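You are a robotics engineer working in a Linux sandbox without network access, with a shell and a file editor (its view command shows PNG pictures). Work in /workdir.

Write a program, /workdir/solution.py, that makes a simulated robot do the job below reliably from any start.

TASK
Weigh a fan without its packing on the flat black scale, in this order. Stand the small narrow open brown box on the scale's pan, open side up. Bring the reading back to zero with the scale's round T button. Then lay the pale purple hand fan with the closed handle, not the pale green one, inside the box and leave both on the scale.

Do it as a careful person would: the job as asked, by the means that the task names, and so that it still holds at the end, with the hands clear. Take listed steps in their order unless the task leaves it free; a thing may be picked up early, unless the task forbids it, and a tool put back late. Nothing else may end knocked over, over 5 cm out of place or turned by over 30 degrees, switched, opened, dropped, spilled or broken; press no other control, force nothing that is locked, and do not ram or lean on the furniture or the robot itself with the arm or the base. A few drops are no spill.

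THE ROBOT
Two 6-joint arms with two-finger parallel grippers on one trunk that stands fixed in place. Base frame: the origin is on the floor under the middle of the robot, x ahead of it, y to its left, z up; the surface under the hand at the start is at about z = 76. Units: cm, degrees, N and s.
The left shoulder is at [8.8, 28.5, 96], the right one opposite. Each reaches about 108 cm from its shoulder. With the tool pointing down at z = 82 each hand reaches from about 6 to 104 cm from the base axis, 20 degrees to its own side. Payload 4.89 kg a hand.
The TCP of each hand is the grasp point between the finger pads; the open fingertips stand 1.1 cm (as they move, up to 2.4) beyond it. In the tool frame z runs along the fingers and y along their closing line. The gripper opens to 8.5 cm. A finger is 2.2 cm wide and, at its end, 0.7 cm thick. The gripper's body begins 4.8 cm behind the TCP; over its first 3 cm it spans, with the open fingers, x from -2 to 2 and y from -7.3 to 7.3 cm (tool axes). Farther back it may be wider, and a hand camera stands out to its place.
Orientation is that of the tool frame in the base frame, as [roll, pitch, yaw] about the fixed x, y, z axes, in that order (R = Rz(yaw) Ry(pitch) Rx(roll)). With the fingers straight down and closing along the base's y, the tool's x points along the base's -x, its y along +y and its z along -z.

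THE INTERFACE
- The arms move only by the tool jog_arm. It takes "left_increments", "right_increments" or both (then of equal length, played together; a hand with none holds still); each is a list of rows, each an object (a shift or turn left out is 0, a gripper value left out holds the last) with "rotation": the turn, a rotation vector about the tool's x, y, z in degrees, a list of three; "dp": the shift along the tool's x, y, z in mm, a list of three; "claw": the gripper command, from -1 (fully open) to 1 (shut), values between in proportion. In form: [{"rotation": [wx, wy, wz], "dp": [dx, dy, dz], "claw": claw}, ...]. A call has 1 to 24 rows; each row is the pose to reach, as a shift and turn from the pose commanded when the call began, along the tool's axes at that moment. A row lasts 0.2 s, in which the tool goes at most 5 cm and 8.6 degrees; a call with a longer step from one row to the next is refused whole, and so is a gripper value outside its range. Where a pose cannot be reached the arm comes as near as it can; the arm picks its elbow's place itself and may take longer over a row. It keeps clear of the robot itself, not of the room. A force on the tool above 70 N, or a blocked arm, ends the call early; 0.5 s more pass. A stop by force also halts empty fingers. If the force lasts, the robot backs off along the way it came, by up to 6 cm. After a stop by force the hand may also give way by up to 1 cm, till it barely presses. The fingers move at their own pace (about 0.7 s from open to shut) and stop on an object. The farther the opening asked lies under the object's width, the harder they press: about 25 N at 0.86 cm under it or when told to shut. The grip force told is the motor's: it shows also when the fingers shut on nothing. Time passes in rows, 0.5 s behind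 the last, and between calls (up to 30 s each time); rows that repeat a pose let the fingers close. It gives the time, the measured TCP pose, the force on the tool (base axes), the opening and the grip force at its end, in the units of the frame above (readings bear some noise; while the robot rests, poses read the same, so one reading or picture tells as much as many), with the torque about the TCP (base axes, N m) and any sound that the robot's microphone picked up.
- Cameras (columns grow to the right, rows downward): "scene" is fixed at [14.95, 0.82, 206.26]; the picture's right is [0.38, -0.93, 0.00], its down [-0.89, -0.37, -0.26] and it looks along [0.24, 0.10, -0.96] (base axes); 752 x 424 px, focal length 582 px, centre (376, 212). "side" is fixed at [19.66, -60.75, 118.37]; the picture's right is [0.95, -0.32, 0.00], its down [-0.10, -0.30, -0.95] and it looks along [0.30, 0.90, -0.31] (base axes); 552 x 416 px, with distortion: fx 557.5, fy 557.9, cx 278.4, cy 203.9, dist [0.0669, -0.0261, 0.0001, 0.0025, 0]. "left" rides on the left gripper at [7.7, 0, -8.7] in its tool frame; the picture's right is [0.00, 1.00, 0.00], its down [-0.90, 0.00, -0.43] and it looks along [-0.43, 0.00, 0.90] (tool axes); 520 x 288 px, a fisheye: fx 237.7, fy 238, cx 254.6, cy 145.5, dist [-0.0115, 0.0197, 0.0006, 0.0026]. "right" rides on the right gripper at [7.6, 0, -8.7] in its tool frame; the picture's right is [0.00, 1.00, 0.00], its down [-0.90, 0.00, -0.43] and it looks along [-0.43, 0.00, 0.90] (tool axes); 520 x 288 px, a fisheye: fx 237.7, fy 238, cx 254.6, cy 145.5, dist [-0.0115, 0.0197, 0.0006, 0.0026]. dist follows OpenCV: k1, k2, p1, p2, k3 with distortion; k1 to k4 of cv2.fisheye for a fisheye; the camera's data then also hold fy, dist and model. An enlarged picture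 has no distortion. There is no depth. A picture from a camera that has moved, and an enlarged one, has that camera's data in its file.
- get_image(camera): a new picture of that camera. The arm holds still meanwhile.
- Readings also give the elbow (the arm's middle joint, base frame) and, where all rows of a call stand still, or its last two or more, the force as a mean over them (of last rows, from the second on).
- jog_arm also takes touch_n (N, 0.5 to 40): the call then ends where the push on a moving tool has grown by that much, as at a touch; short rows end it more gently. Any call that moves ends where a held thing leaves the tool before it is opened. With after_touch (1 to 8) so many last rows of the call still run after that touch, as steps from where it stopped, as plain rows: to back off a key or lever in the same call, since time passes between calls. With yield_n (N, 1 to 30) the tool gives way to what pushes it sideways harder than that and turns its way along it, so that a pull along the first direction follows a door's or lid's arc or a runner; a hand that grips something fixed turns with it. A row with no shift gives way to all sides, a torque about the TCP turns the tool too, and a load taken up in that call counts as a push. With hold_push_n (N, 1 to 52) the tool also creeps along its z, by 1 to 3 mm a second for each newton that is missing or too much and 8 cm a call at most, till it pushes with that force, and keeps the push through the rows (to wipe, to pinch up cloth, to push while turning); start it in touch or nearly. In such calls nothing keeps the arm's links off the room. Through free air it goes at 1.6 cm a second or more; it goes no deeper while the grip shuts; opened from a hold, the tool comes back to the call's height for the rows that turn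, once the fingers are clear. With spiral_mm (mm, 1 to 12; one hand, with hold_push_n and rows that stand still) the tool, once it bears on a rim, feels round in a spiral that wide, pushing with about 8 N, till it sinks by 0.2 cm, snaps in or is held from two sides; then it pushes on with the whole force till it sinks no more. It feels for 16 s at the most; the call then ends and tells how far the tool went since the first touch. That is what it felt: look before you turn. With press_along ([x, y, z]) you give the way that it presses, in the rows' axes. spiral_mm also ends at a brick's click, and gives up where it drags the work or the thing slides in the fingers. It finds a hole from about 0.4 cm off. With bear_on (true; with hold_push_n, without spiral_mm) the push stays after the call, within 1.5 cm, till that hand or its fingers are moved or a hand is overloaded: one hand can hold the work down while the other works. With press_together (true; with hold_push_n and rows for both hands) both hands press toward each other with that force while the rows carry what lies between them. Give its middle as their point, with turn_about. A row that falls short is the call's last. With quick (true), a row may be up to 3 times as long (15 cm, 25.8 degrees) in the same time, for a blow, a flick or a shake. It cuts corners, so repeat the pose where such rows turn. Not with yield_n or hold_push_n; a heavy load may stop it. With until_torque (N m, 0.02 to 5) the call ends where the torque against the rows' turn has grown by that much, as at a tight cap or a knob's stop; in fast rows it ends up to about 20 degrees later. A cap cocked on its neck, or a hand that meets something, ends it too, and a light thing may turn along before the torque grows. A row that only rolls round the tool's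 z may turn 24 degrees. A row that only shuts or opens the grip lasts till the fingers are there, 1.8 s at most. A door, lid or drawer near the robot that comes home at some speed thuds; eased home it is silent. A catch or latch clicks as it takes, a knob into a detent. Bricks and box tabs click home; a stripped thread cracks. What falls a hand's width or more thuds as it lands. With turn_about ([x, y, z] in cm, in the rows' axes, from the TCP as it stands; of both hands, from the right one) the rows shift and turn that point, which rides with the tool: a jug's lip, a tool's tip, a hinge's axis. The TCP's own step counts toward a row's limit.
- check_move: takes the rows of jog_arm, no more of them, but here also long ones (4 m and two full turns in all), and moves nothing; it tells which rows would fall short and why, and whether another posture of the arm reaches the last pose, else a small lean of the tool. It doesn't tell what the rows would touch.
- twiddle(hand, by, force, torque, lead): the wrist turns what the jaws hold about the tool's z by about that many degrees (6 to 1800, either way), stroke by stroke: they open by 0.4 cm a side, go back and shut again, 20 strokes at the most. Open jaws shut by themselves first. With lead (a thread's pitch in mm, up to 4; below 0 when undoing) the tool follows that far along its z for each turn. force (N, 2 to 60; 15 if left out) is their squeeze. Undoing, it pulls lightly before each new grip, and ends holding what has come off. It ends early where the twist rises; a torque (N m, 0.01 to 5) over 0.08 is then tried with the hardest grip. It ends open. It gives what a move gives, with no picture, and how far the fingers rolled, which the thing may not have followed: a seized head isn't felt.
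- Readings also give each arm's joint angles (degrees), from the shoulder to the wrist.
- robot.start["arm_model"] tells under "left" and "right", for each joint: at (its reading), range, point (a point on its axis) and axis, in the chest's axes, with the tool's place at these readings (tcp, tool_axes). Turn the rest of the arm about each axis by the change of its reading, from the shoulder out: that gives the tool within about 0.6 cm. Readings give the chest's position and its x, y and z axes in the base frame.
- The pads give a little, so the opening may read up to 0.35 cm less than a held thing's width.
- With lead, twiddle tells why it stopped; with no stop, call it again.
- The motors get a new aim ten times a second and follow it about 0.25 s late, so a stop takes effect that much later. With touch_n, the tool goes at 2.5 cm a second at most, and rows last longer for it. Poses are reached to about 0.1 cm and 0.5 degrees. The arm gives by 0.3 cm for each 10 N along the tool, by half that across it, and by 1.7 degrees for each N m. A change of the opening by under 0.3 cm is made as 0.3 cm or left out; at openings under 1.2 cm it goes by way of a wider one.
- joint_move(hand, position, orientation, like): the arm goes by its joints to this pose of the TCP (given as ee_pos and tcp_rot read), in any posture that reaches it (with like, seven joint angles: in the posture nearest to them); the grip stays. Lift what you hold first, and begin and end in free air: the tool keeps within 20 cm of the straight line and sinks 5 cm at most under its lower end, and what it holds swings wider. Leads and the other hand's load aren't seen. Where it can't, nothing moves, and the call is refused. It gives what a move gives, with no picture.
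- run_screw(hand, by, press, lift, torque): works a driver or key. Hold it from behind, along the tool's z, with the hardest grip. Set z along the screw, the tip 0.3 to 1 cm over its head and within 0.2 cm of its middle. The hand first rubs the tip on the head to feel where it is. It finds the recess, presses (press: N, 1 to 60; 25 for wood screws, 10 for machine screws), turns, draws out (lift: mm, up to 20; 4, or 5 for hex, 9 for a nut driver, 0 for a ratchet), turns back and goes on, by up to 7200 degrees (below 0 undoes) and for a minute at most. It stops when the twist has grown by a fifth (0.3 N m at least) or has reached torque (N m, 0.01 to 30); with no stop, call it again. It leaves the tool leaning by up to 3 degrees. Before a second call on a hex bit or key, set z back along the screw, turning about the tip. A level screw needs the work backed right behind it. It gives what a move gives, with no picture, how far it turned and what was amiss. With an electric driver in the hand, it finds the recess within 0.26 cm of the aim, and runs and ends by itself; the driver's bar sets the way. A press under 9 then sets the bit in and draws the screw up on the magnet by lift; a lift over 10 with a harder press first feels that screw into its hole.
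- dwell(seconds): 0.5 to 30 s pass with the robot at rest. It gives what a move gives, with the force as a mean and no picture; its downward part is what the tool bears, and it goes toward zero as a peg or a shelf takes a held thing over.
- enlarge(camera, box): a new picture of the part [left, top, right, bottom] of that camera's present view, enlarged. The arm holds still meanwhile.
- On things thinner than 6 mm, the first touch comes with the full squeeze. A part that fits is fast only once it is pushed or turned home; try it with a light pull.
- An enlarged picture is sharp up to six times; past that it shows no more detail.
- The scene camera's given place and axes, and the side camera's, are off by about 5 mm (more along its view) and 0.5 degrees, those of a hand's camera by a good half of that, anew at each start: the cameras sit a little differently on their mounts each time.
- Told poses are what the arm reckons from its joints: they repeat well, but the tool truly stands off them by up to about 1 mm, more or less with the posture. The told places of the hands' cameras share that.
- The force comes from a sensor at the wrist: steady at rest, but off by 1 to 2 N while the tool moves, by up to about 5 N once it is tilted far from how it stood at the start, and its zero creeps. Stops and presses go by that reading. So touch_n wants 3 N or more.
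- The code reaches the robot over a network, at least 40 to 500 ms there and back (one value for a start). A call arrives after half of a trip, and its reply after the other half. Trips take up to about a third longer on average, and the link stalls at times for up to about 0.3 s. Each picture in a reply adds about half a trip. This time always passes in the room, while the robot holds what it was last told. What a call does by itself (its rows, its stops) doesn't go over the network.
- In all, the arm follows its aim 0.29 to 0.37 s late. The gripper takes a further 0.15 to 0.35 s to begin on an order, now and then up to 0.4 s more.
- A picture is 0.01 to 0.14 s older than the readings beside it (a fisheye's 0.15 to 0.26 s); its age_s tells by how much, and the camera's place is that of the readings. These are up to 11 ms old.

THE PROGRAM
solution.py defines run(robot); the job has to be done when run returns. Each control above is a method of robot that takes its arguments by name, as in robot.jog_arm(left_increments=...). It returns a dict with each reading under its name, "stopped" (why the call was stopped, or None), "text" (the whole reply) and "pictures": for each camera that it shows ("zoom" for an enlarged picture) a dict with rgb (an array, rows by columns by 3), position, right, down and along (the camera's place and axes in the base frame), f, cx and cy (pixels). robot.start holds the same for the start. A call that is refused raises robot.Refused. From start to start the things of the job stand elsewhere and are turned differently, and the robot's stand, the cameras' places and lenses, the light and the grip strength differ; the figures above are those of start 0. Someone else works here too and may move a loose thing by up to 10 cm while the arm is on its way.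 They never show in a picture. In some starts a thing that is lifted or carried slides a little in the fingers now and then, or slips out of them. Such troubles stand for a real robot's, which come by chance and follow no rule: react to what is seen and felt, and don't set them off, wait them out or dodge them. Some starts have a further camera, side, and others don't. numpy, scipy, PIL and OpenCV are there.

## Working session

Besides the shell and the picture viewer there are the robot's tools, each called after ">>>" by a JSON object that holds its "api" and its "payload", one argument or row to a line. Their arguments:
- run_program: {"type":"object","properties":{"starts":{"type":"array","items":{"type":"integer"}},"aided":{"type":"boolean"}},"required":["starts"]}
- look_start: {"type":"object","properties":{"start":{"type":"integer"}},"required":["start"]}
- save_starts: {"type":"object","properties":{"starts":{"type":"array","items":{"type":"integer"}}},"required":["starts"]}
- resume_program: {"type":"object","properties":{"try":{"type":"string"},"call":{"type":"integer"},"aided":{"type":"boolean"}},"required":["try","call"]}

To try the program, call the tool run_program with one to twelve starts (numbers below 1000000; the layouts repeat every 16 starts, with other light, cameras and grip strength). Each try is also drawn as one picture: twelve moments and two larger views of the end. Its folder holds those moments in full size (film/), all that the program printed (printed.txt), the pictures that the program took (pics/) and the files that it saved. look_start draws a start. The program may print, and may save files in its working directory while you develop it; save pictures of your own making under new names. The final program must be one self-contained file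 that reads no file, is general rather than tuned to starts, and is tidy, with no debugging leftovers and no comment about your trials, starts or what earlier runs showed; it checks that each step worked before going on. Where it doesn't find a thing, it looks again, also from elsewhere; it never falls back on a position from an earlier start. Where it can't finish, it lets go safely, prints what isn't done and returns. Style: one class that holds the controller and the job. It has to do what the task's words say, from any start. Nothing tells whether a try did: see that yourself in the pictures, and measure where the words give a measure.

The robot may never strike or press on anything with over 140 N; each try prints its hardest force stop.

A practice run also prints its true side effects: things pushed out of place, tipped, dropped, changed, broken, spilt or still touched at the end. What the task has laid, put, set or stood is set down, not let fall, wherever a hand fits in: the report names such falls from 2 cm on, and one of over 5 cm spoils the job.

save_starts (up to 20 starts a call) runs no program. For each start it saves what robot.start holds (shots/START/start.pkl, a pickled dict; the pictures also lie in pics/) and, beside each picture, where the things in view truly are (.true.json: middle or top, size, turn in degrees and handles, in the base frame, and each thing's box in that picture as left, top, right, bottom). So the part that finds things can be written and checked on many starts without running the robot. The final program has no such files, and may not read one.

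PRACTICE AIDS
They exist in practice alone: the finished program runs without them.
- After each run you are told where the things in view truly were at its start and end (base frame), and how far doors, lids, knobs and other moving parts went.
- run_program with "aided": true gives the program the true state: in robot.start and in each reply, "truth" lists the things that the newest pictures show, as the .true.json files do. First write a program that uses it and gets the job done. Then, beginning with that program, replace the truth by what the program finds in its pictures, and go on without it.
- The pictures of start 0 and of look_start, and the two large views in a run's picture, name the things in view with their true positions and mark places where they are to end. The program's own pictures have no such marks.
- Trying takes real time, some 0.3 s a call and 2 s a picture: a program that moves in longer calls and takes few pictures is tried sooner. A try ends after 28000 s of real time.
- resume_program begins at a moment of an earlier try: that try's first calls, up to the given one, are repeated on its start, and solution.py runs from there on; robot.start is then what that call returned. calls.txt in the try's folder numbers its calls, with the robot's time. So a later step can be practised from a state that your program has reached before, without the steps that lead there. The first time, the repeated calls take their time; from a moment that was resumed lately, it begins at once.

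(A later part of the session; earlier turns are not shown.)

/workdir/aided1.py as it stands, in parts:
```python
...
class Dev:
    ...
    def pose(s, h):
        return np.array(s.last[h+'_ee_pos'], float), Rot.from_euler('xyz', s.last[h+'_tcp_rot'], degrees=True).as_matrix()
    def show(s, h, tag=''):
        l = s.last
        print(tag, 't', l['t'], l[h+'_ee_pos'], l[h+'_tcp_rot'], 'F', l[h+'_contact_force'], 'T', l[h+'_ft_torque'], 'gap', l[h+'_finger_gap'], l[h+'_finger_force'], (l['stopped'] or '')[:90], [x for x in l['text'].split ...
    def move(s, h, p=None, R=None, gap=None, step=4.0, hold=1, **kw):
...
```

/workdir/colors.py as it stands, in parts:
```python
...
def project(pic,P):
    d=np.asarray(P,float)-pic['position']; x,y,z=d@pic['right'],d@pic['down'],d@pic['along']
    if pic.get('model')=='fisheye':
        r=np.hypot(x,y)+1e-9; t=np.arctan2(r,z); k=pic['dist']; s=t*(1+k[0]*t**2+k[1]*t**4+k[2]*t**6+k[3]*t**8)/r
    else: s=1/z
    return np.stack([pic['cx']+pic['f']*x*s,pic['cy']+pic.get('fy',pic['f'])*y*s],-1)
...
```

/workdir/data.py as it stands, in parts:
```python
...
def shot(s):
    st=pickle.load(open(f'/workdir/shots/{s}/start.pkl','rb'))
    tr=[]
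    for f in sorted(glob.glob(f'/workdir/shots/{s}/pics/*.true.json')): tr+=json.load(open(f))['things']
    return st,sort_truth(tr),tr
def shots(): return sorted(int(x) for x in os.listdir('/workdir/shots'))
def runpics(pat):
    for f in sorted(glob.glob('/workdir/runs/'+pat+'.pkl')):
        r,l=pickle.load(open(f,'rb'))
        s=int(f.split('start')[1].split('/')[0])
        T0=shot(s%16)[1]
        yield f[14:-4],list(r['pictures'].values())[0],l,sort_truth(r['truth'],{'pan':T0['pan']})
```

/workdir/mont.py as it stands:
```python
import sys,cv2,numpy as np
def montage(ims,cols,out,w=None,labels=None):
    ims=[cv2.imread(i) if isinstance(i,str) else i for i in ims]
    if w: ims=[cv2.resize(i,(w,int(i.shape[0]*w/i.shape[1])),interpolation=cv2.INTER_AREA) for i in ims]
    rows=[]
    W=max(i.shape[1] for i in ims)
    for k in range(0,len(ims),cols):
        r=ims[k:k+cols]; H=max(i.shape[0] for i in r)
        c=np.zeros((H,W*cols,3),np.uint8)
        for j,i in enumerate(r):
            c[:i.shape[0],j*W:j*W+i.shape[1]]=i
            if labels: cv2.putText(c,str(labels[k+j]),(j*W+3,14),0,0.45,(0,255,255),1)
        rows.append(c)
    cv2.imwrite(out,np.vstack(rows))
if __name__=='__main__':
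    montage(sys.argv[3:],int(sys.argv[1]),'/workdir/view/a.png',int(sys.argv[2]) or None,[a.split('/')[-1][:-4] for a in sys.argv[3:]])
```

View /workdir/view/a.png

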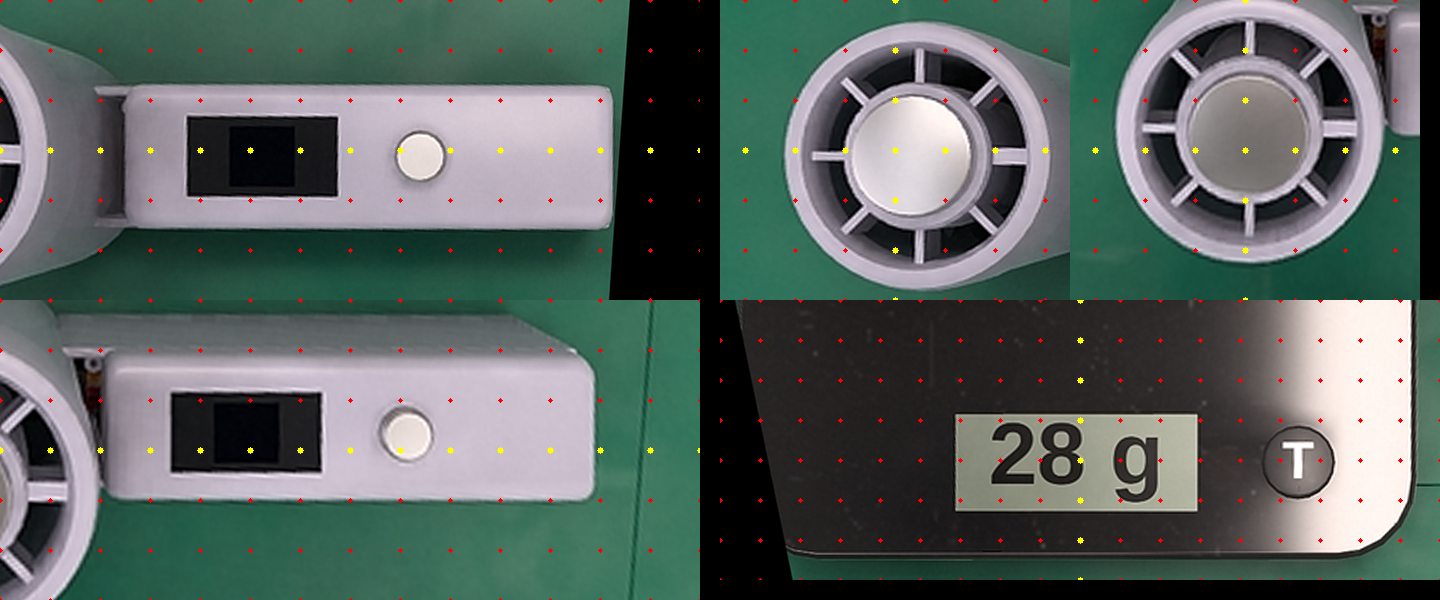

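```bash
mkdir -p /workdir/src && cd /workdir/src && cat > 0_head.py <<'E'
"""Weigh a fan without its packing: box on the scale, tare, purple fan into the box.

Lengths are in cm and angles in degrees. A pose is a 4 x 4 matrix in the base frame. Things are
found by fitting the outline of a simple solid model to colour maps of the pictures.
"""
import itertools

import cv2
import numpy as np
from scipy.ndimage import gaussian_filter1d
from scipy.spatial.transform import Rotation


def frame(position=(0, 0, 0), yaw=0.0, pitch=0.0, roll=0.0):
    pose = np.eye(4)
    pose[:3, :3] = Rotation.from_euler("xyz", [roll, pitch, yaw], degrees=True).as_matrix()
    pose[:3, 3] = position
    return pose


def pointing_down(position, heading):
    """A tool pose with the fingers down and the hand camera looking toward heading."""
    return frame(position, yaw=heading, pitch=180)


def shifted(pose, shift):
    return frame(shift) @ pose


def raised(pose, height):
    return shifted(pose, (0, 0, height))


def transform(pose, points):
    return np.asarray(points, float) @ pose[:3, :3].T + pose[:3, 3]


def bearing(vector):
    return np.degrees(np.arctan2(vector[1], vector[0]))


def yaw_of(pose):
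    """The yaw of a thing or the heading of the tool."""
    return bearing(pose[:, 1]) - 90


def slant(axis):
    """The angle between a unit vector and straight up."""
    return np.degrees(np.arccos(np.clip(axis[2], -1, 1)))


def wrap(angle):
    return (angle + 180) % 360 - 180


def close(a, b, distance, angle):
    turn = Rotation.from_matrix(a[:3, :3].T @ b[:3, :3]).magnitude()
    return np.linalg.norm(a[:3, 3] - b[:3, 3]) < distance and np.degrees(turn) < angle


def ramp(value, low, high):
    return np.clip((value - low) / (high - low), 0, 1)


def rectangle(x, y):
    return np.array([[x[0], y[0]], [x[1], y[0]], [x[1], y[1]], [x[0], y[1]]], float)


def circle(radius):
    angles = np.radians(np.arange(0, 360, 15))
    return radius * np.stack([np.cos(angles), np.sin(angles)], 1)


def prism(shape, *heights):
    return np.array([[x, y, z] for z in heights for x, y in np.reshape(shape, (-1, 2))])


BENCH_Z = 76.0

# The things. Each has its origin on its underside and its x along its length: toward the back
# of the scale, and from the fan's head to its handle. Parts are convex; marks are the borders of
# dark patches on the top.
BOX_LENGTH, BOX_WIDTH, BOX_HEIGHT, BOX_WALL, BOX_FLOOR = 17.6, 7.4, 7.0, 0.2, 0.4
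HEAD_WIDTH, HEAD_HEIGHT = 5.36, 6.2
HANDLE_END, HANDLE_WIDTH, HANDLE_HEIGHT = 12.8, 2.9, 3.4
SCALE_HEIGHT = 1.8
PAN = (1.8, 0.0, SCALE_HEIGHT)
DISPLAY = (-8.6, 0.0, SCALE_HEIGHT)
BOX = {
    "name": "box", "colour": "brown", "middle": (0, 0, BOX_HEIGHT / 2), "marks": [],
    "parts": [prism(rectangle((-BOX_LENGTH / 2, BOX_LENGTH / 2), (-BOX_WIDTH / 2, BOX_WIDTH / 2)),
                    0, BOX_HEIGHT)],
}
FAN = {
    "name": "purple fan", "colour": "pale", "middle": (5, 0, 2.5),
    "marks": [prism(circle(2.2), HEAD_HEIGHT),
              prism(rectangle((4.3, 7.3), (-0.8, 0.8)), HANDLE_HEIGHT)],
    "parts": [np.vstack([prism(circle(2.6), 0), prism(circle(HEAD_WIDTH / 2), HEAD_HEIGHT - 0.1)]),
              prism(rectangle((2, HANDLE_END), (-HANDLE_WIDTH / 2, HANDLE_WIDTH / 2)),
                    0, HANDLE_HEIGHT - 0.1)],
}
SCALE = {
    "name": "scale", "colour": "not mat", "middle": (0, 0, SCALE_HEIGHT), "marks": [],
    "parts": [prism(rectangle((-9, 9), (-6.5, 6.5))[:, None] + circle(2), 0.3, SCALE_HEIGHT)],
}

# The gripper.
OPEN = 8.5
FINGER_THICKNESS, FINGER_LENGTH = 1.4, 3.8

E
cat > 2_vision.py <<'E'
    # ---------------------------------------------------------------- pictures

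    def picture(self, camera=None, around=None):
        """A new picture, by default from the working hand; enlarged if points are given."""
        camera = camera or self.hand
        if around is None:
            raw = self.robot.get_image(camera=camera)["pictures"][camera]
            self.views[camera] = self.develop(raw, camera, self.mat_colour(raw["rgb"]))
            return self.views[camera]
        view = self.views[camera]
        pixels = np.clip(self.project(view, around), 0, view["rgb"].shape[1::-1])
        box = [int(v) for v in (*pixels.min(0), *pixels.max(0))]
        raw = self.robot.enlarge(camera=camera, box=box)["pictures"]["zoom"]
        return self.develop(raw, camera, view["mat"])

    @staticmethod
    def mat_colour(rgb):
        """The colour of the green mat, which tells the exposure and the colour cast."""
        pixels = rgb[::3, ::3].reshape(-1, 3).astype(np.float32)
        red, green, blue = pixels.T
        mat = pixels[(green > 1.35 * red) & (green > 0.95 * blue) & (green > 45)]
        return np.median(mat, 0) if len(mat) > 100 else np.float32([51, 118, 94])

    def develop(self, raw, camera, mat):
        """Add colour maps, the calibrated camera place and the solids that block the view."""
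        rgb = cv2.GaussianBlur(raw["rgb"].astype(np.float32), (0, 0), 0.6) * (118 / mat[1])
        red, green, blue = cv2.split(np.log(rgb + 6))
        cast = np.log(mat[2] / mat[1]) + 0.225
        red, blue = red - green + cast, blue - green - cast
        value = rgb.max(2)
        pic = dict(raw, mat=mat, light=green, tint=red + blue, blockers=[])
        pic["not mat"] = ramp(red, -0.55, -0.2)
        pic["brown"] = ramp(red - blue, 0.1, 0.35) * ramp(value, 20, 45)
        pic["pale"] = ramp(red, -0.55, -0.2) * ramp(red - blue, 0.3, 0.1) * ramp(value, 45, 80)
        if camera == self.hand:
            pic["position"] = raw["position"] + self.tool[:3, :3] @ self.camera_shift
            pic["blockers"] = [transform(self.tool, part) for part in self.gripper(self.gap)]
        return pic

    @staticmethod
    def flatten(pic, points):
        """Points as an ideal pinhole camera with focal length 1 would see them."""
        rays = np.asarray(points) - pic["position"]
        depth = np.maximum(rays @ pic["along"], 0.5)
        return np.stack([rays @ pic["right"] / depth, rays @ pic["down"] / depth], -1)

    def project(self, pic, points):
        flat = self.flatten(pic, points)
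        if pic.get("model") == "fisheye":
            radius = np.linalg.norm(flat, axis=-1, keepdims=True) + 1e-9
            angle = np.arctan(radius)
            flat = flat / radius * angle * np.polyval([*pic["dist"][::-1], 1], angle ** 2)
        return flat * [pic["f"], pic.get("fy", pic["f"])] + [pic["cx"], pic["cy"]]

    def sample(self, pic, layer, points):
        """A map's values at a 2-D array of points; NaN where the picture doesn't show them."""
        pixels = self.project(pic, points).astype(np.float32)
        values = cv2.remap(pic[layer], pixels, None, cv2.INTER_LINEAR, borderValue=np.nan)
        values[np.linalg.norm(self.flatten(pic, points), axis=-1) > 2] = np.nan
        return values

    def top_view(self, pic, layer, pose, half_x, half_y, cell):
        """A map resampled on the pose's x-y plane with x up, and the point of each cell."""
        x, y = np.meshgrid(np.arange(half_x, -half_x - cell / 2, -cell),
                           np.arange(half_y, -half_y - cell / 2, -cell), indexing="ij")
        points = transform(pose, np.stack([x, y, 0 * x], -1))
        return self.sample(pic, layer, points), points

    # ---------------------------------------------------------------- fitting models

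    def silhouette(self, pic, solid):
        """The corners of a convex solid that make its outline, in order."""
        return solid[cv2.convexHull(np.float32(self.flatten(pic, solid)), returnPoints=False)[:, 0]]

    def covered(self, pic, solids, points):
        """Which points lie within the outline of one of the solids."""
        result = np.zeros(len(points), bool)
        for solid in solids:
            rays = self.silhouette(pic, solid) - pic["position"]
            sides = (points - pic["position"]) @ np.cross(rays, np.roll(rays, -1, 0)).T
            result |= (sides > 0).all(1)
        return result

    @staticmethod
    def along_loop(pic, loop):
        """Evenly spaced points on a convex loop, and directions out of it across the view."""
        sides = np.roll(loop, -1, 0) - loop
        lengths = np.linalg.norm(sides, axis=1)
        ends = np.cumsum(lengths)
        stations = np.arange(0.2, ends[-1], 0.4)
        side = np.searchsorted(ends, stations)
        points = loop[side] + sides[side] * (1 - (ends[side] - stations) / lengths[side])[:, None]
        normals = np.cross(sides[side], points - pic["position"])
        normals /= np.linalg.norm(normals, axis=1, keepdims=True) + 1e-9
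        return points, normals * np.sign(np.sum(normals * (points - loop.mean(0)), 1))[:, None]

    def edges(self, pic, thing, pose, reach):
        """Seek the model's visible edges in the picture, within reach of where they should be.

        Each row holds a model point, its normal, and the offset and strength of the edge found.
        """
        solids = [transform(pose, part) for part in thing["parts"]]
        loops = [(self.silhouette(pic, solid), thing["colour"], -1, solids[:i] + solids[i + 1:])
                 for i, solid in enumerate(solids)]
        to_camera = pic["position"] - transform(pose, thing["middle"])
        distance = np.linalg.norm(to_camera)
        if to_camera @ pose[:3, 2] > 0.4 * distance:
            loops += [(transform(pose, mark), "light", 1, []) for mark in thing["marks"]]
        blur = max(1.2 * distance / pic["f"], reach / 8)
        offsets = np.linspace(-1, 1, 65) * (reach + 2 * blur)
        sigma = blur / (offsets[1] - offsets[0])
        rows = []
        for loop, layer, sign, others in loops:
            points, normals = self.along_loop(pic, loop)
            lines = points[:, None] + offsets[:, None] * normals[:, None]
            steps = gaussian_filter1d(self.sample(pic, layer, lines), sigma, order=1, mode="nearest")
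            seen = np.isfinite(steps[:, 32]) & ~self.covered(pic, others + pic["blockers"],
                                                             points + 0.2 * normals)
            steps = np.tanh(np.nan_to_num(steps) * sign * sigma * 4)
            best = np.argmax(steps * (1 - 0.5 * (offsets / offsets[-1]) ** 2), 1)
            strength = np.maximum(steps[np.arange(len(best)), best], 0)
            rows.append(np.column_stack([points, normals, offsets[best], strength])[seen])
        return np.vstack(rows)

    def fit(self, pics, thing, pose, reach=2.5, free=False):
        """Move a pose onto the thing's edges: by sliding and turning, or if free in all ways."""
        ways = [0, 1, 2, 3, 4, 5] if free else [0, 1, 5]
        damping = np.diag(np.array([0.02, 0.02, 0.02, 0.5, 0.5, 0.5])[ways])
        for reach in np.maximum(reach * 0.75 ** np.arange(12), 0.3):
            rows = np.vstack([self.edges(pic, thing, pose, reach) for pic in pics])
            middle = transform(pose, thing["middle"])
            normals, offsets, strength = rows[:, 3:6], rows[:, 6], rows[:, 7]
            slopes = np.hstack([normals, np.cross(rows[:, :3] - middle, normals)])[:, ways]
            change = np.zeros(6)
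            for spread in (0.6, 0.35, 0.2):
                misses = (offsets - slopes @ change[ways]) / (spread * reach)
                weighted = slopes.T * strength ** 2 / (1 + misses ** 2)
                change[ways] = np.linalg.solve(weighted @ slopes + damping, weighted @ offsets)
            step = frame(middle + change[:3])
            step[:3, :3] = Rotation.from_rotvec(change[3:]).as_matrix()
            pose = step @ shifted(pose, -middle)
        return pose

    def inside(self, pic, thing, pose, layer):
        """A map's values within the visible part of the thing."""
        values = []
        for part in thing["parts"]:
            loop, _ = self.along_loop(pic, self.silhouette(pic, transform(pose, part)))
            points = np.vstack([loop + (loop.mean(0) - loop) * k for k in (0.2, 0.45, 0.7)])
            found = self.sample(pic, layer, points[None])[0]
            values.append(found[np.isfinite(found) & ~self.covered(pic, pic["blockers"], points)])
        return np.concatenate(values)

    def support(self, pics, thing, pose):
        """How well the pictures bear a pose out, from 0 to 1: edges in place, filled with colour."""
        scores = []
        for pic in pics:
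            slack = 0.12 + 0.8 * np.linalg.norm(pose[:3, 3] - pic["position"]) / pic["f"]
            rows = self.edges(pic, thing, pose, 2 * slack)
            fill = self.inside(pic, thing, pose, thing["colour"])
            hits = np.sum((abs(rows[:, 6]) < slack) & (rows[:, 7] > 0.3))
            scores.append(hits / max(len(rows), 60) * ramp(fill.sum() / max(len(fill), 1), 0.3, 0.6))
        return float(np.mean(scores))

    def tint(self, pic, pose):
        """How much a fan's colour leans to purple (above 0) or to green (below)."""
        tint, pale = (self.inside(pic, FAN, pose, layer) for layer in ("tint", "pale"))
        return float(np.median(tint[pale > 0.9])) if np.sum(pale > 0.9) > 10 else -1.0

    def blobs(self, pic, thing, rest, centre, radius, count):
        """Rough poses near a centre where the picture has the footprint of a resting thing."""
        cell = 0.5
        height = transform(rest, thing["middle"])[2] + 1
        view, points = self.top_view(pic, thing["colour"], frame((*centre[:2], height)),
                                     radius + 14, radius + 14, cell)
        view = np.nan_to_num(view, nan=0.3)
        rest = shifted(rest, -transform(rest, thing["middle"]) * (1, 1, 0))
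        poses = [frame(yaw=yaw) @ rest for yaw in range(0, 360, 10)]
        matches = []
        for pose in poses:
            foot = np.zeros((73, 73), np.float32)
            for part in thing["parts"]:
                corners = np.int32(np.round(36 - transform(pose, part)[:, 1::-1] / cell))
                cv2.fillConvexPoly(foot, cv2.convexHull(corners), 1)
            surround = cv2.dilate(foot, cv2.getStructuringElement(cv2.MORPH_ELLIPSE, (11, 11))) - foot
            matches.append(cv2.filter2D(view, -1, foot / foot.sum() - surround / surround.sum()))
        best, which = np.max(matches, 0), np.argmax(matches, 0)
        best[np.linalg.norm(points[..., :2] - centre[:2], axis=-1) > radius] = 0
        found = []
        while len(found) < count and best.max() > 0.2:
            peak = np.unravel_index(np.argmax(best), best.shape)
            found.append(shifted(poses[which[peak]], points[peak] * (1, 1, 0)))
            best[np.linalg.norm(points - points[peak], axis=-1) < 6] = 0
        return found

E
cd /workdir && cat > vdev.py <<'E'
exec(open('/workdir/src/0_head.py').read())
exec('''class V:
    hand='left'; camera_shift=np.zeros(3)
    @staticmethod
    def tip(gap): return float(np.interp(gap,[0,3,5.4,7.4,8.5],[2.35,2.3,2.05,1.55,1.1]))
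    def gripper(self,gap):
        tip,y=self.tip(gap),gap/2
        finger=prism(rectangle((-1.1,1.1),(y,y+FINGER_THICKNESS)),tip,tip-FINGER_LENGTH)
        links=np.vstack([prism(rectangle((-2,2),(y,y+3.1)),tip-FINGER_LENGTH),prism(rectangle((-2,2),(0,7.3)),-8)])
        return [part*(1,side,1) for part in (finger,links) for side in (1,-1)]
'''+open('/workdir/src/2_vision.py').read())
from data import *
from mont import montage
v=V()
def dev(raw,cam,l=None):
    if l is not None and cam in('left','right'):
        v.hand=cam; r=l[cam+'_tcp_rot']; v.tool=frame(l[cam+'_ee_pos'],r[2],r[1],r[0]); v.gap=l[cam+'_finger_gap']
    return v.develop(raw,cam,v.mat_colour(raw['rgb']))
def tpose(k,t):
    if k=='box': return frame(np.array(t['centre'])-[0,0,3.5],t['yaw']+90)
    if k=='scale': return frame(np.array(t['centre'])-[0,0,.9],t['yaw']+90)
    return frame(np.array(t['centre'])-[0,0,3.2],t['yaw'])@frame((-5.05,0,0))
TH={'box':BOX,'scale':SCALE,'fan':FAN,'green':FAN}
def draw(pic,items,k=1):
    im=cv2.resize(pic['rgb'][:,:,::-1].copy(),None,fx=k,fy=k)
    for th,p in items:
        rows=v.edges(pic,th,p,0.4)
        for uv,r in zip(v.project(pic,rows[:,:3]),rows):
            cv2.circle(im,tuple(int(round((x+.5)*k-.5)) for x in uv),1,(0,255,255) if abs(r[6])<.2 and r[7]>.3 else (0,0,255),-1)
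    return im
E
cat > t1.py <<'E'
from vdev import *
import time
res={k:[[],[]] for k in TH}; t0=time.time()
for s in shots():
    st,T,_=shot(s); pic=dev(st['pictures']['scene'],'scene')
    for k in ('box','scale','fan'):
        th=TH[k]; out=[]
        for p in v.blobs(pic,th,frame((0,0,76)),np.array([55,5]),60,5):
            c=[]
            for q in ([p,p@frame((10,0,0),180)] if k=='fan' else [p]):
                q=v.fit([pic],th,q); c.append((v.support([pic],th,q),q))
            out.append(max(c,key=lambda x:x[0]))
        hit=False
        for sc,q in out:
            m=transform(q,th['middle'])
            if np.linalg.norm(m[:2]-T[k]['centre'][:2])<3.5: res[k][0].append((round(sc,2),s,round(v.tint(pic,q),2) if k=='fan' else 0)); hit=True
            elif k=='fan' and np.linalg.norm(m[:2]-np.array(T['scale']['centre'][:2])-[0,34])<3.5: res['green'][0].append((round(sc,2),s,round(v.tint(pic,q),2)))
            else: res[k][1].append((round(sc,2),s,[int(x) for x in m[:2]-T['scale']['centre'][:2]]))
        if not hit: print('miss',s,k)
print((time.time()-t0)/len(shots()))
for k in res: print(k,'true',sorted(res[k][0])[:8],'\n  false',sorted(res[k][1])[::-1][:8])
print(sorted(x[2] for x in res['fan'][0])[:10],sorted(x[2] for x in res['green'][0])[-10:])
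E
python3 t1.py
```

```text
0.8949811926909855
box true [(0.48, 14, 0), (0.49, 48, 0), (0.51, 32, 0), (0.52, 21, 0), (0.54, 1, 0), (0.54, 25, 0), (0.54, 49, 0), (0.55, 24, 0)] 
  false [(0.99, 31, [26, 20]), (0.83, 23, [27, 21]), (0.8, 28, [26, 20]), (0.79, 49, [26, -8]), (0.78, 48, [27, -8]), (0.72, 1, [27, -7]), (0.72, 1, [27, -17]), (0.71, 18, [22, 22])]
scale true [(0.32, 34, 0), (0.32, 39, 0), (0.37, 34, 0), (0.47, 7, 0), (0.47, 29, 0), (0.49, 8, 0), (0.49, 50, 0), (0.49, 54, 0)] 
  false [(0.85, 17, [33, -7]), (0.85, 4, [3, 49]), (0.79, 13, [32, -10]), (0.77, 38, [31, -10]), (0.72, 36, [31, -24]), (0.71, 18, [33, -7]), (0.69, 52, [34, -7]), (0.69, 31, [30, -10])]
fan true [(0.37, 12, 0.03), (0.73, 43, 0.08), (0.73, 55, 0.13), (0.79, 51, 0.03), (0.79, 51, 0.03), (0.84, 36, 0.05), (0.87, 12, 0.04), (0.87, 34, 0.05)] 
  false [(0.52, 22, [31, 22]), (0.46, 43, [-4, 77]), (0.44, 5, [-49, 51]), (0.44, 2, [28, 44]), (0.42, 35, [24, 24]), (0.42, 22, [-8, 0]), (0.42, 3, [8, 37]), (0.41, 20, [-3, 47])]
green true [(0.61, 10, -0.18), (0.67, 28, -0.15), (0.81, 8, -0.16), (0.84, 3, -0.19), (0.87, 12, -0.2), (0.87, 53, -0.2), (0.88, 25, -0.15), (0.88, 41, -0.16)] 
  false []
[-0.06, -0.03, -0.03, -0.01, 0.01, 0.01, 0.02, 0.02, 0.02, 0.02] [-0.15, -0.15, -0.14, -0.14, -0.14, -0.13, -0.13, -0.12, -0.11, -0.07]
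```

```bash
cd /workdir; ls; cat src/0_head.py; cat src/2_vision.py
```

```text
aided1.py
base_dev.py
colors.py
data.py
mont.py
pics
runs
shots
solution.py
src
start0
t1.py
tools_truth.py
vdev.py
view
"""Weigh a fan without its packing: box on the scale, tare, purple fan into the box.

Lengths are in cm and angles in degrees. A pose is a 4 x 4 matrix in the base frame. Things are
found by fitting the outline of a simple solid model to colour maps of the pictures.
"""
import itertools

import cv2
import numpy as np
from scipy.ndimage import gaussian_filter1d
from scipy.spatial.transform import Rotation


def frame(position=(0, 0, 0), yaw=0.0, pitch=0.0, roll=0.0):
    pose = np.eye(4)
    pose[:3, :3] = Rotation.from_euler("xyz", [roll, pitch, yaw], degrees=True).as_matrix()
    pose[:3, 3] = position
    return pose


def pointing_down(position, heading):
    """A tool pose with the fingers down and the hand camera looking toward heading."""
    return frame(position, yaw=heading, pitch=180)


def shifted(pose, shift):
    return frame(shift) @ pose


def raised(pose, height):
    return shifted(pose, (0, 0, height))


def transform(pose, points):
    return np.asarray(points, float) @ pose[:3, :3].T + pose[:3, 3]


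def bearing(vector):
    return np.degrees(np.arctan2(vector[1], vector[0]))


def yaw_of(pose):
    """The yaw of a thing or the heading of the tool."""
    return bearing(pose[:, 1]) - 90


def slant(axis):
    """The angle between a unit vector and straight up."""
    return np.degrees(np.arccos(np.clip(axis[2], -1, 1)))


def wrap(angle):
    return (angle + 180) % 360 - 180


def close(a, b, distance, angle):
    turn = Rotation.from_matrix(a[:3, :3].T @ b[:3, :3]).magnitude()
    return np.linalg.norm(a[:3, 3] - b[:3, 3]) < distance and np.degrees(turn) < angle


def ramp(value, low, high):
    return np.clip((value - low) / (high - low), 0, 1)


def rectangle(x, y):
    return np.array([[x[0], y[0]], [x[1], y[0]], [x[1], y[1]], [x[0], y[1]]], float)


def circle(radius):
    angles = np.radians(np.arange(0, 360, 15))
    return radius * np.stack([np.cos(angles), np.sin(angles)], 1)


def prism(shape, *heights):
    return np.array([[x, y, z] for z in heights for x, y in np.reshape(shape, (-1, 2))])


BENCH_Z = 76.0

# The things. Each has its origin on its underside and its x along its length: toward the back
# of the scale, and from the fan's head to its handle. Parts are convex; marks are the borders of
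# dark patches on the top.
BOX_LENGTH, BOX_WIDTH, BOX_HEIGHT, BOX_WALL, BOX_FLOOR = 17.6, 7.4, 7.0, 0.2, 0.4
HEAD_WIDTH, HEAD_HEIGHT = 5.36, 6.2
HANDLE_END, HANDLE_WIDTH, HANDLE_HEIGHT = 12.8, 2.9, 3.4
SCALE_HEIGHT = 1.8
PAN = (1.8, 0.0, SCALE_HEIGHT)
DISPLAY = (-8.6, 0.0, SCALE_HEIGHT)
BOX = {
    "name": "box", "colour": "brown", "middle": (0, 0, BOX_HEIGHT / 2), "marks": [],
    "parts": [prism(rectangle((-BOX_LENGTH / 2, BOX_LENGTH / 2), (-BOX_WIDTH / 2, BOX_WIDTH / 2)),
                    0, BOX_HEIGHT)],
}
FAN = {
    "name": "purple fan", "colour": "pale", "middle": (5, 0, 2.5),
    "marks": [prism(circle(2.2), HEAD_HEIGHT),
              prism(rectangle((4.3, 7.3), (-0.8, 0.8)), HANDLE_HEIGHT)],
    "parts": [np.vstack([prism(circle(2.6), 0), prism(circle(HEAD_WIDTH / 2), HEAD_HEIGHT - 0.1)]),
              prism(rectangle((2, HANDLE_END), (-HANDLE_WIDTH / 2, HANDLE_WIDTH / 2)),
                    0, HANDLE_HEIGHT - 0.1)],
}
SCALE = {
    "name": "scale", "colour": "not mat", "middle": (0, 0, SCALE_HEIGHT), "marks": [],
    "parts": [prism(rectangle((-9, 9), (-6.5, 6.5))[:, None] + circle(2), 0.3, SCALE_HEIGHT)],
}

# The gripper.
OPEN = 8.5
FINGER_THICKNESS, FINGER_LENGTH = 1.4, 3.8

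    # ---------------------------------------------------------------- pictures

    def picture(self, camera=None, around=None):
        """A new picture, by default from the working hand; enlarged if points are given."""
        camera = camera or self.hand
        if around is None:
            raw = self.robot.get_image(camera=camera)["pictures"][camera]
            self.views[camera] = self.develop(raw, camera, self.mat_colour(raw["rgb"]))
            return self.views[camera]
        view = self.views[camera]
        pixels = np.clip(self.project(view, around), 0, view["rgb"].shape[1::-1])
        box = [int(v) for v in (*pixels.min(0), *pixels.max(0))]
        raw = self.robot.enlarge(camera=camera, box=box)["pictures"]["zoom"]
        return self.develop(raw, camera, view["mat"])

    @staticmethod
    def mat_colour(rgb):
        """The colour of the green mat, which tells the exposure and the colour cast."""
        pixels = rgb[::3, ::3].reshape(-1, 3).astype(np.float32)
        red, green, blue = pixels.T
        mat = pixels[(green > 1.35 * red) & (green > 0.95 * blue) & (green > 45)]
        return np.median(mat, 0) if len(mat) > 100 else np.float32([51, 118, 94])

    def develop(self, raw, camera, mat):
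        """Add colour maps, the calibrated camera place and the solids that block the view."""
        rgb = cv2.GaussianBlur(raw["rgb"].astype(np.float32), (0, 0), 0.6) * (118 / mat[1])
        red, green, blue = cv2.split(np.log(rgb + 6))
        cast = np.log(mat[2] / mat[1]) + 0.225
        red, blue = red - green + cast, blue - green - cast
        value = rgb.max(2)
        pic = dict(raw, mat=mat, light=green, tint=red + blue, blockers=[])
        pic["not mat"] = ramp(red, -0.55, -0.2)
        pic["brown"] = ramp(red - blue, 0.1, 0.35) * ramp(value, 20, 45)
        pic["pale"] = ramp(red, -0.55, -0.2) * ramp(red - blue, 0.3, 0.1) * ramp(value, 45, 80)
        if camera == self.hand:
            pic["position"] = raw["position"] + self.tool[:3, :3] @ self.camera_shift
            pic["blockers"] = [transform(self.tool, part) for part in self.gripper(self.gap)]
        return pic

    @staticmethod
    def flatten(pic, points):
        """Points as an ideal pinhole camera with focal length 1 would see them."""
        rays = np.asarray(points) - pic["position"]
        depth = np.maximum(rays @ pic["along"], 0.5)
        return np.stack([rays @ pic["right"] / depth, rays @ pic["down"] / depth], -1)

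    def project(self, pic, points):
        flat = self.flatten(pic, points)
        if pic.get("model") == "fisheye":
            radius = np.linalg.norm(flat, axis=-1, keepdims=True) + 1e-9
            angle = np.arctan(radius)
            flat = flat / radius * angle * np.polyval([*pic["dist"][::-1], 1], angle ** 2)
        return flat * [pic["f"], pic.get("fy", pic["f"])] + [pic["cx"], pic["cy"]]

    def sample(self, pic, layer, points):
        """A map's values at a 2-D array of points; NaN where the picture doesn't show them."""
        pixels = self.project(pic, points).astype(np.float32)
        values = cv2.remap(pic[layer], pixels, None, cv2.INTER_LINEAR, borderValue=np.nan)
        values[np.linalg.norm(self.flatten(pic, points), axis=-1) > 2] = np.nan
        return values

    def top_view(self, pic, layer, pose, half_x, half_y, cell):
        """A map resampled on the pose's x-y plane with x up, and the point of each cell."""
        x, y = np.meshgrid(np.arange(half_x, -half_x - cell / 2, -cell),
                           np.arange(half_y, -half_y - cell / 2, -cell), indexing="ij")
        points = transform(pose, np.stack([x, y, 0 * x], -1))
        return self.sample(pic, layer, points), points

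    # ---------------------------------------------------------------- fitting models

    def silhouette(self, pic, solid):
        """The corners of a convex solid that make its outline, in order."""
        return solid[cv2.convexHull(np.float32(self.flatten(pic, solid)), returnPoints=False)[:, 0]]

    def covered(self, pic, solids, points):
        """Which points lie within the outline of one of the solids."""
        result = np.zeros(len(points), bool)
        for solid in solids:
            rays = self.silhouette(pic, solid) - pic["position"]
            sides = (points - pic["position"]) @ np.cross(rays, np.roll(rays, -1, 0)).T
            result |= (sides > 0).all(1)
        return result

    @staticmethod
    def along_loop(pic, loop):
        """Evenly spaced points on a convex loop, and directions out of it across the view."""
        sides = np.roll(loop, -1, 0) - loop
        lengths = np.linalg.norm(sides, axis=1)
        ends = np.cumsum(lengths)
        stations = np.arange(0.2, ends[-1], 0.4)
        side = np.searchsorted(ends, stations)
        points = loop[side] + sides[side] * (1 - (ends[side] - stations) / lengths[side])[:, None]
        normals = np.cross(sides[side], points - pic["position"])
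        normals /= np.linalg.norm(normals, axis=1, keepdims=True) + 1e-9
        return points, normals * np.sign(np.sum(normals * (points - loop.mean(0)), 1))[:, None]

    def edges(self, pic, thing, pose, reach):
        """Seek the model's visible edges in the picture, within reach of where they should be.

        Each row holds a model point, its normal, and the offset and strength of the edge found.
        """
        solids = [transform(pose, part) for part in thing["parts"]]
        loops = [(self.silhouette(pic, solid), thing["colour"], -1, solids[:i] + solids[i + 1:])
                 for i, solid in enumerate(solids)]
        to_camera = pic["position"] - transform(pose, thing["middle"])
        distance = np.linalg.norm(to_camera)
        if to_camera @ pose[:3, 2] > 0.4 * distance:
            loops += [(transform(pose, mark), "light", 1, []) for mark in thing["marks"]]
        blur = max(1.2 * distance / pic["f"], reach / 8)
        offsets = np.linspace(-1, 1, 65) * (reach + 2 * blur)
        sigma = blur / (offsets[1] - offsets[0])
        rows = []
        for loop, layer, sign, others in loops:
            points, normals = self.along_loop(pic, loop)
            lines = points[:, None] + offsets[:, None] * normals[:, None]
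            steps = gaussian_filter1d(self.sample(pic, layer, lines), sigma, order=1, mode="nearest")
            seen = np.isfinite(steps[:, 32]) & ~self.covered(pic, others + pic["blockers"],
                                                             points + 0.2 * normals)
            steps = np.tanh(np.nan_to_num(steps) * sign * sigma * 4)
            best = np.argmax(steps * (1 - 0.5 * (offsets / offsets[-1]) ** 2), 1)
            strength = np.maximum(steps[np.arange(len(best)), best], 0)
            rows.append(np.column_stack([points, normals, offsets[best], strength])[seen])
        return np.vstack(rows)

    def fit(self, pics, thing, pose, reach=2.5, free=False):
        """Move a pose onto the thing's edges: by sliding and turning, or if free in all ways."""
        ways = [0, 1, 2, 3, 4, 5] if free else [0, 1, 5]
        damping = np.diag(np.array([0.02, 0.02, 0.02, 0.5, 0.5, 0.5])[ways])
        for reach in np.maximum(reach * 0.75 ** np.arange(12), 0.3):
            rows = np.vstack([self.edges(pic, thing, pose, reach) for pic in pics])
            middle = transform(pose, thing["middle"])
            normals, offsets, strength = rows[:, 3:6], rows[:, 6], rows[:, 7]
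            slopes = np.hstack([normals, np.cross(rows[:, :3] - middle, normals)])[:, ways]
            change = np.zeros(6)
            for spread in (0.6, 0.35, 0.2):
                misses = (offsets - slopes @ change[ways]) / (spread * reach)
                weighted = slopes.T * strength ** 2 / (1 + misses ** 2)
                change[ways] = np.linalg.solve(weighted @ slopes + damping, weighted @ offsets)
            step = frame(middle + change[:3])
            step[:3, :3] = Rotation.from_rotvec(change[3:]).as_matrix()
            pose = step @ shifted(pose, -middle)
        return pose

    def inside(self, pic, thing, pose, layer):
        """A map's values within the visible part of the thing."""
        values = []
        for part in thing["parts"]:
            loop, _ = self.along_loop(pic, self.silhouette(pic, transform(pose, part)))
            points = np.vstack([loop + (loop.mean(0) - loop) * k for k in (0.2, 0.45, 0.7)])
            found = self.sample(pic, layer, points[None])[0]
            values.append(found[np.isfinite(found) & ~self.covered(pic, pic["blockers"], points)])
        return np.concatenate(values)

    def support(self, pics, thing, pose):
        """How well the pictures bear a pose out, from 0 to 1: edges in place, filled with colour."""
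        scores = []
        for pic in pics:
            slack = 0.12 + 0.8 * np.linalg.norm(pose[:3, 3] - pic["position"]) / pic["f"]
            rows = self.edges(pic, thing, pose, 2 * slack)
            fill = self.inside(pic, thing, pose, thing["colour"])
            hits = np.sum((abs(rows[:, 6]) < slack) & (rows[:, 7] > 0.3))
            scores.append(hits / max(len(rows), 60) * ramp(fill.sum() / max(len(fill), 1), 0.3, 0.6))
        return float(np.mean(scores))

    def tint(self, pic, pose):
        """How much a fan's colour leans to purple (above 0) or to green (below)."""
        tint, pale = (self.inside(pic, FAN, pose, layer) for layer in ("tint", "pale"))
        return float(np.median(tint[pale > 0.9])) if np.sum(pale > 0.9) > 10 else -1.0

    def blobs(self, pic, thing, rest, centre, radius, count):
        """Rough poses near a centre where the picture has the footprint of a resting thing."""
        cell = 0.5
        height = transform(rest, thing["middle"])[2] + 1
        view, points = self.top_view(pic, thing["colour"], frame((*centre[:2], height)),
                                     radius + 14, radius + 14, cell)
        view = np.nan_to_num(view, nan=0.3)
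        rest = shifted(rest, -transform(rest, thing["middle"]) * (1, 1, 0))
        poses = [frame(yaw=yaw) @ rest for yaw in range(0, 360, 10)]
        matches = []
        for pose in poses:
            foot = np.zeros((73, 73), np.float32)
            for part in thing["parts"]:
                corners = np.int32(np.round(36 - transform(pose, part)[:, 1::-1] / cell))
                cv2.fillConvexPoly(foot, cv2.convexHull(corners), 1)
            surround = cv2.dilate(foot, cv2.getStructuringElement(cv2.MORPH_ELLIPSE, (11, 11))) - foot
            matches.append(cv2.filter2D(view, -1, foot / foot.sum() - surround / surround.sum()))
        best, which = np.max(matches, 0), np.argmax(matches, 0)
        best[np.linalg.norm(points[..., :2] - centre[:2], axis=-1) > radius] = 0
        found = []
        while len(found) < count and best.max() > 0.2:
            peak = np.unravel_index(np.argmax(best), best.shape)
            found.append(shifted(poses[which[peak]], points[peak] * (1, 1, 0)))
            best[np.linalg.norm(points - points[peak], axis=-1) < 6] = 0
        return found
```

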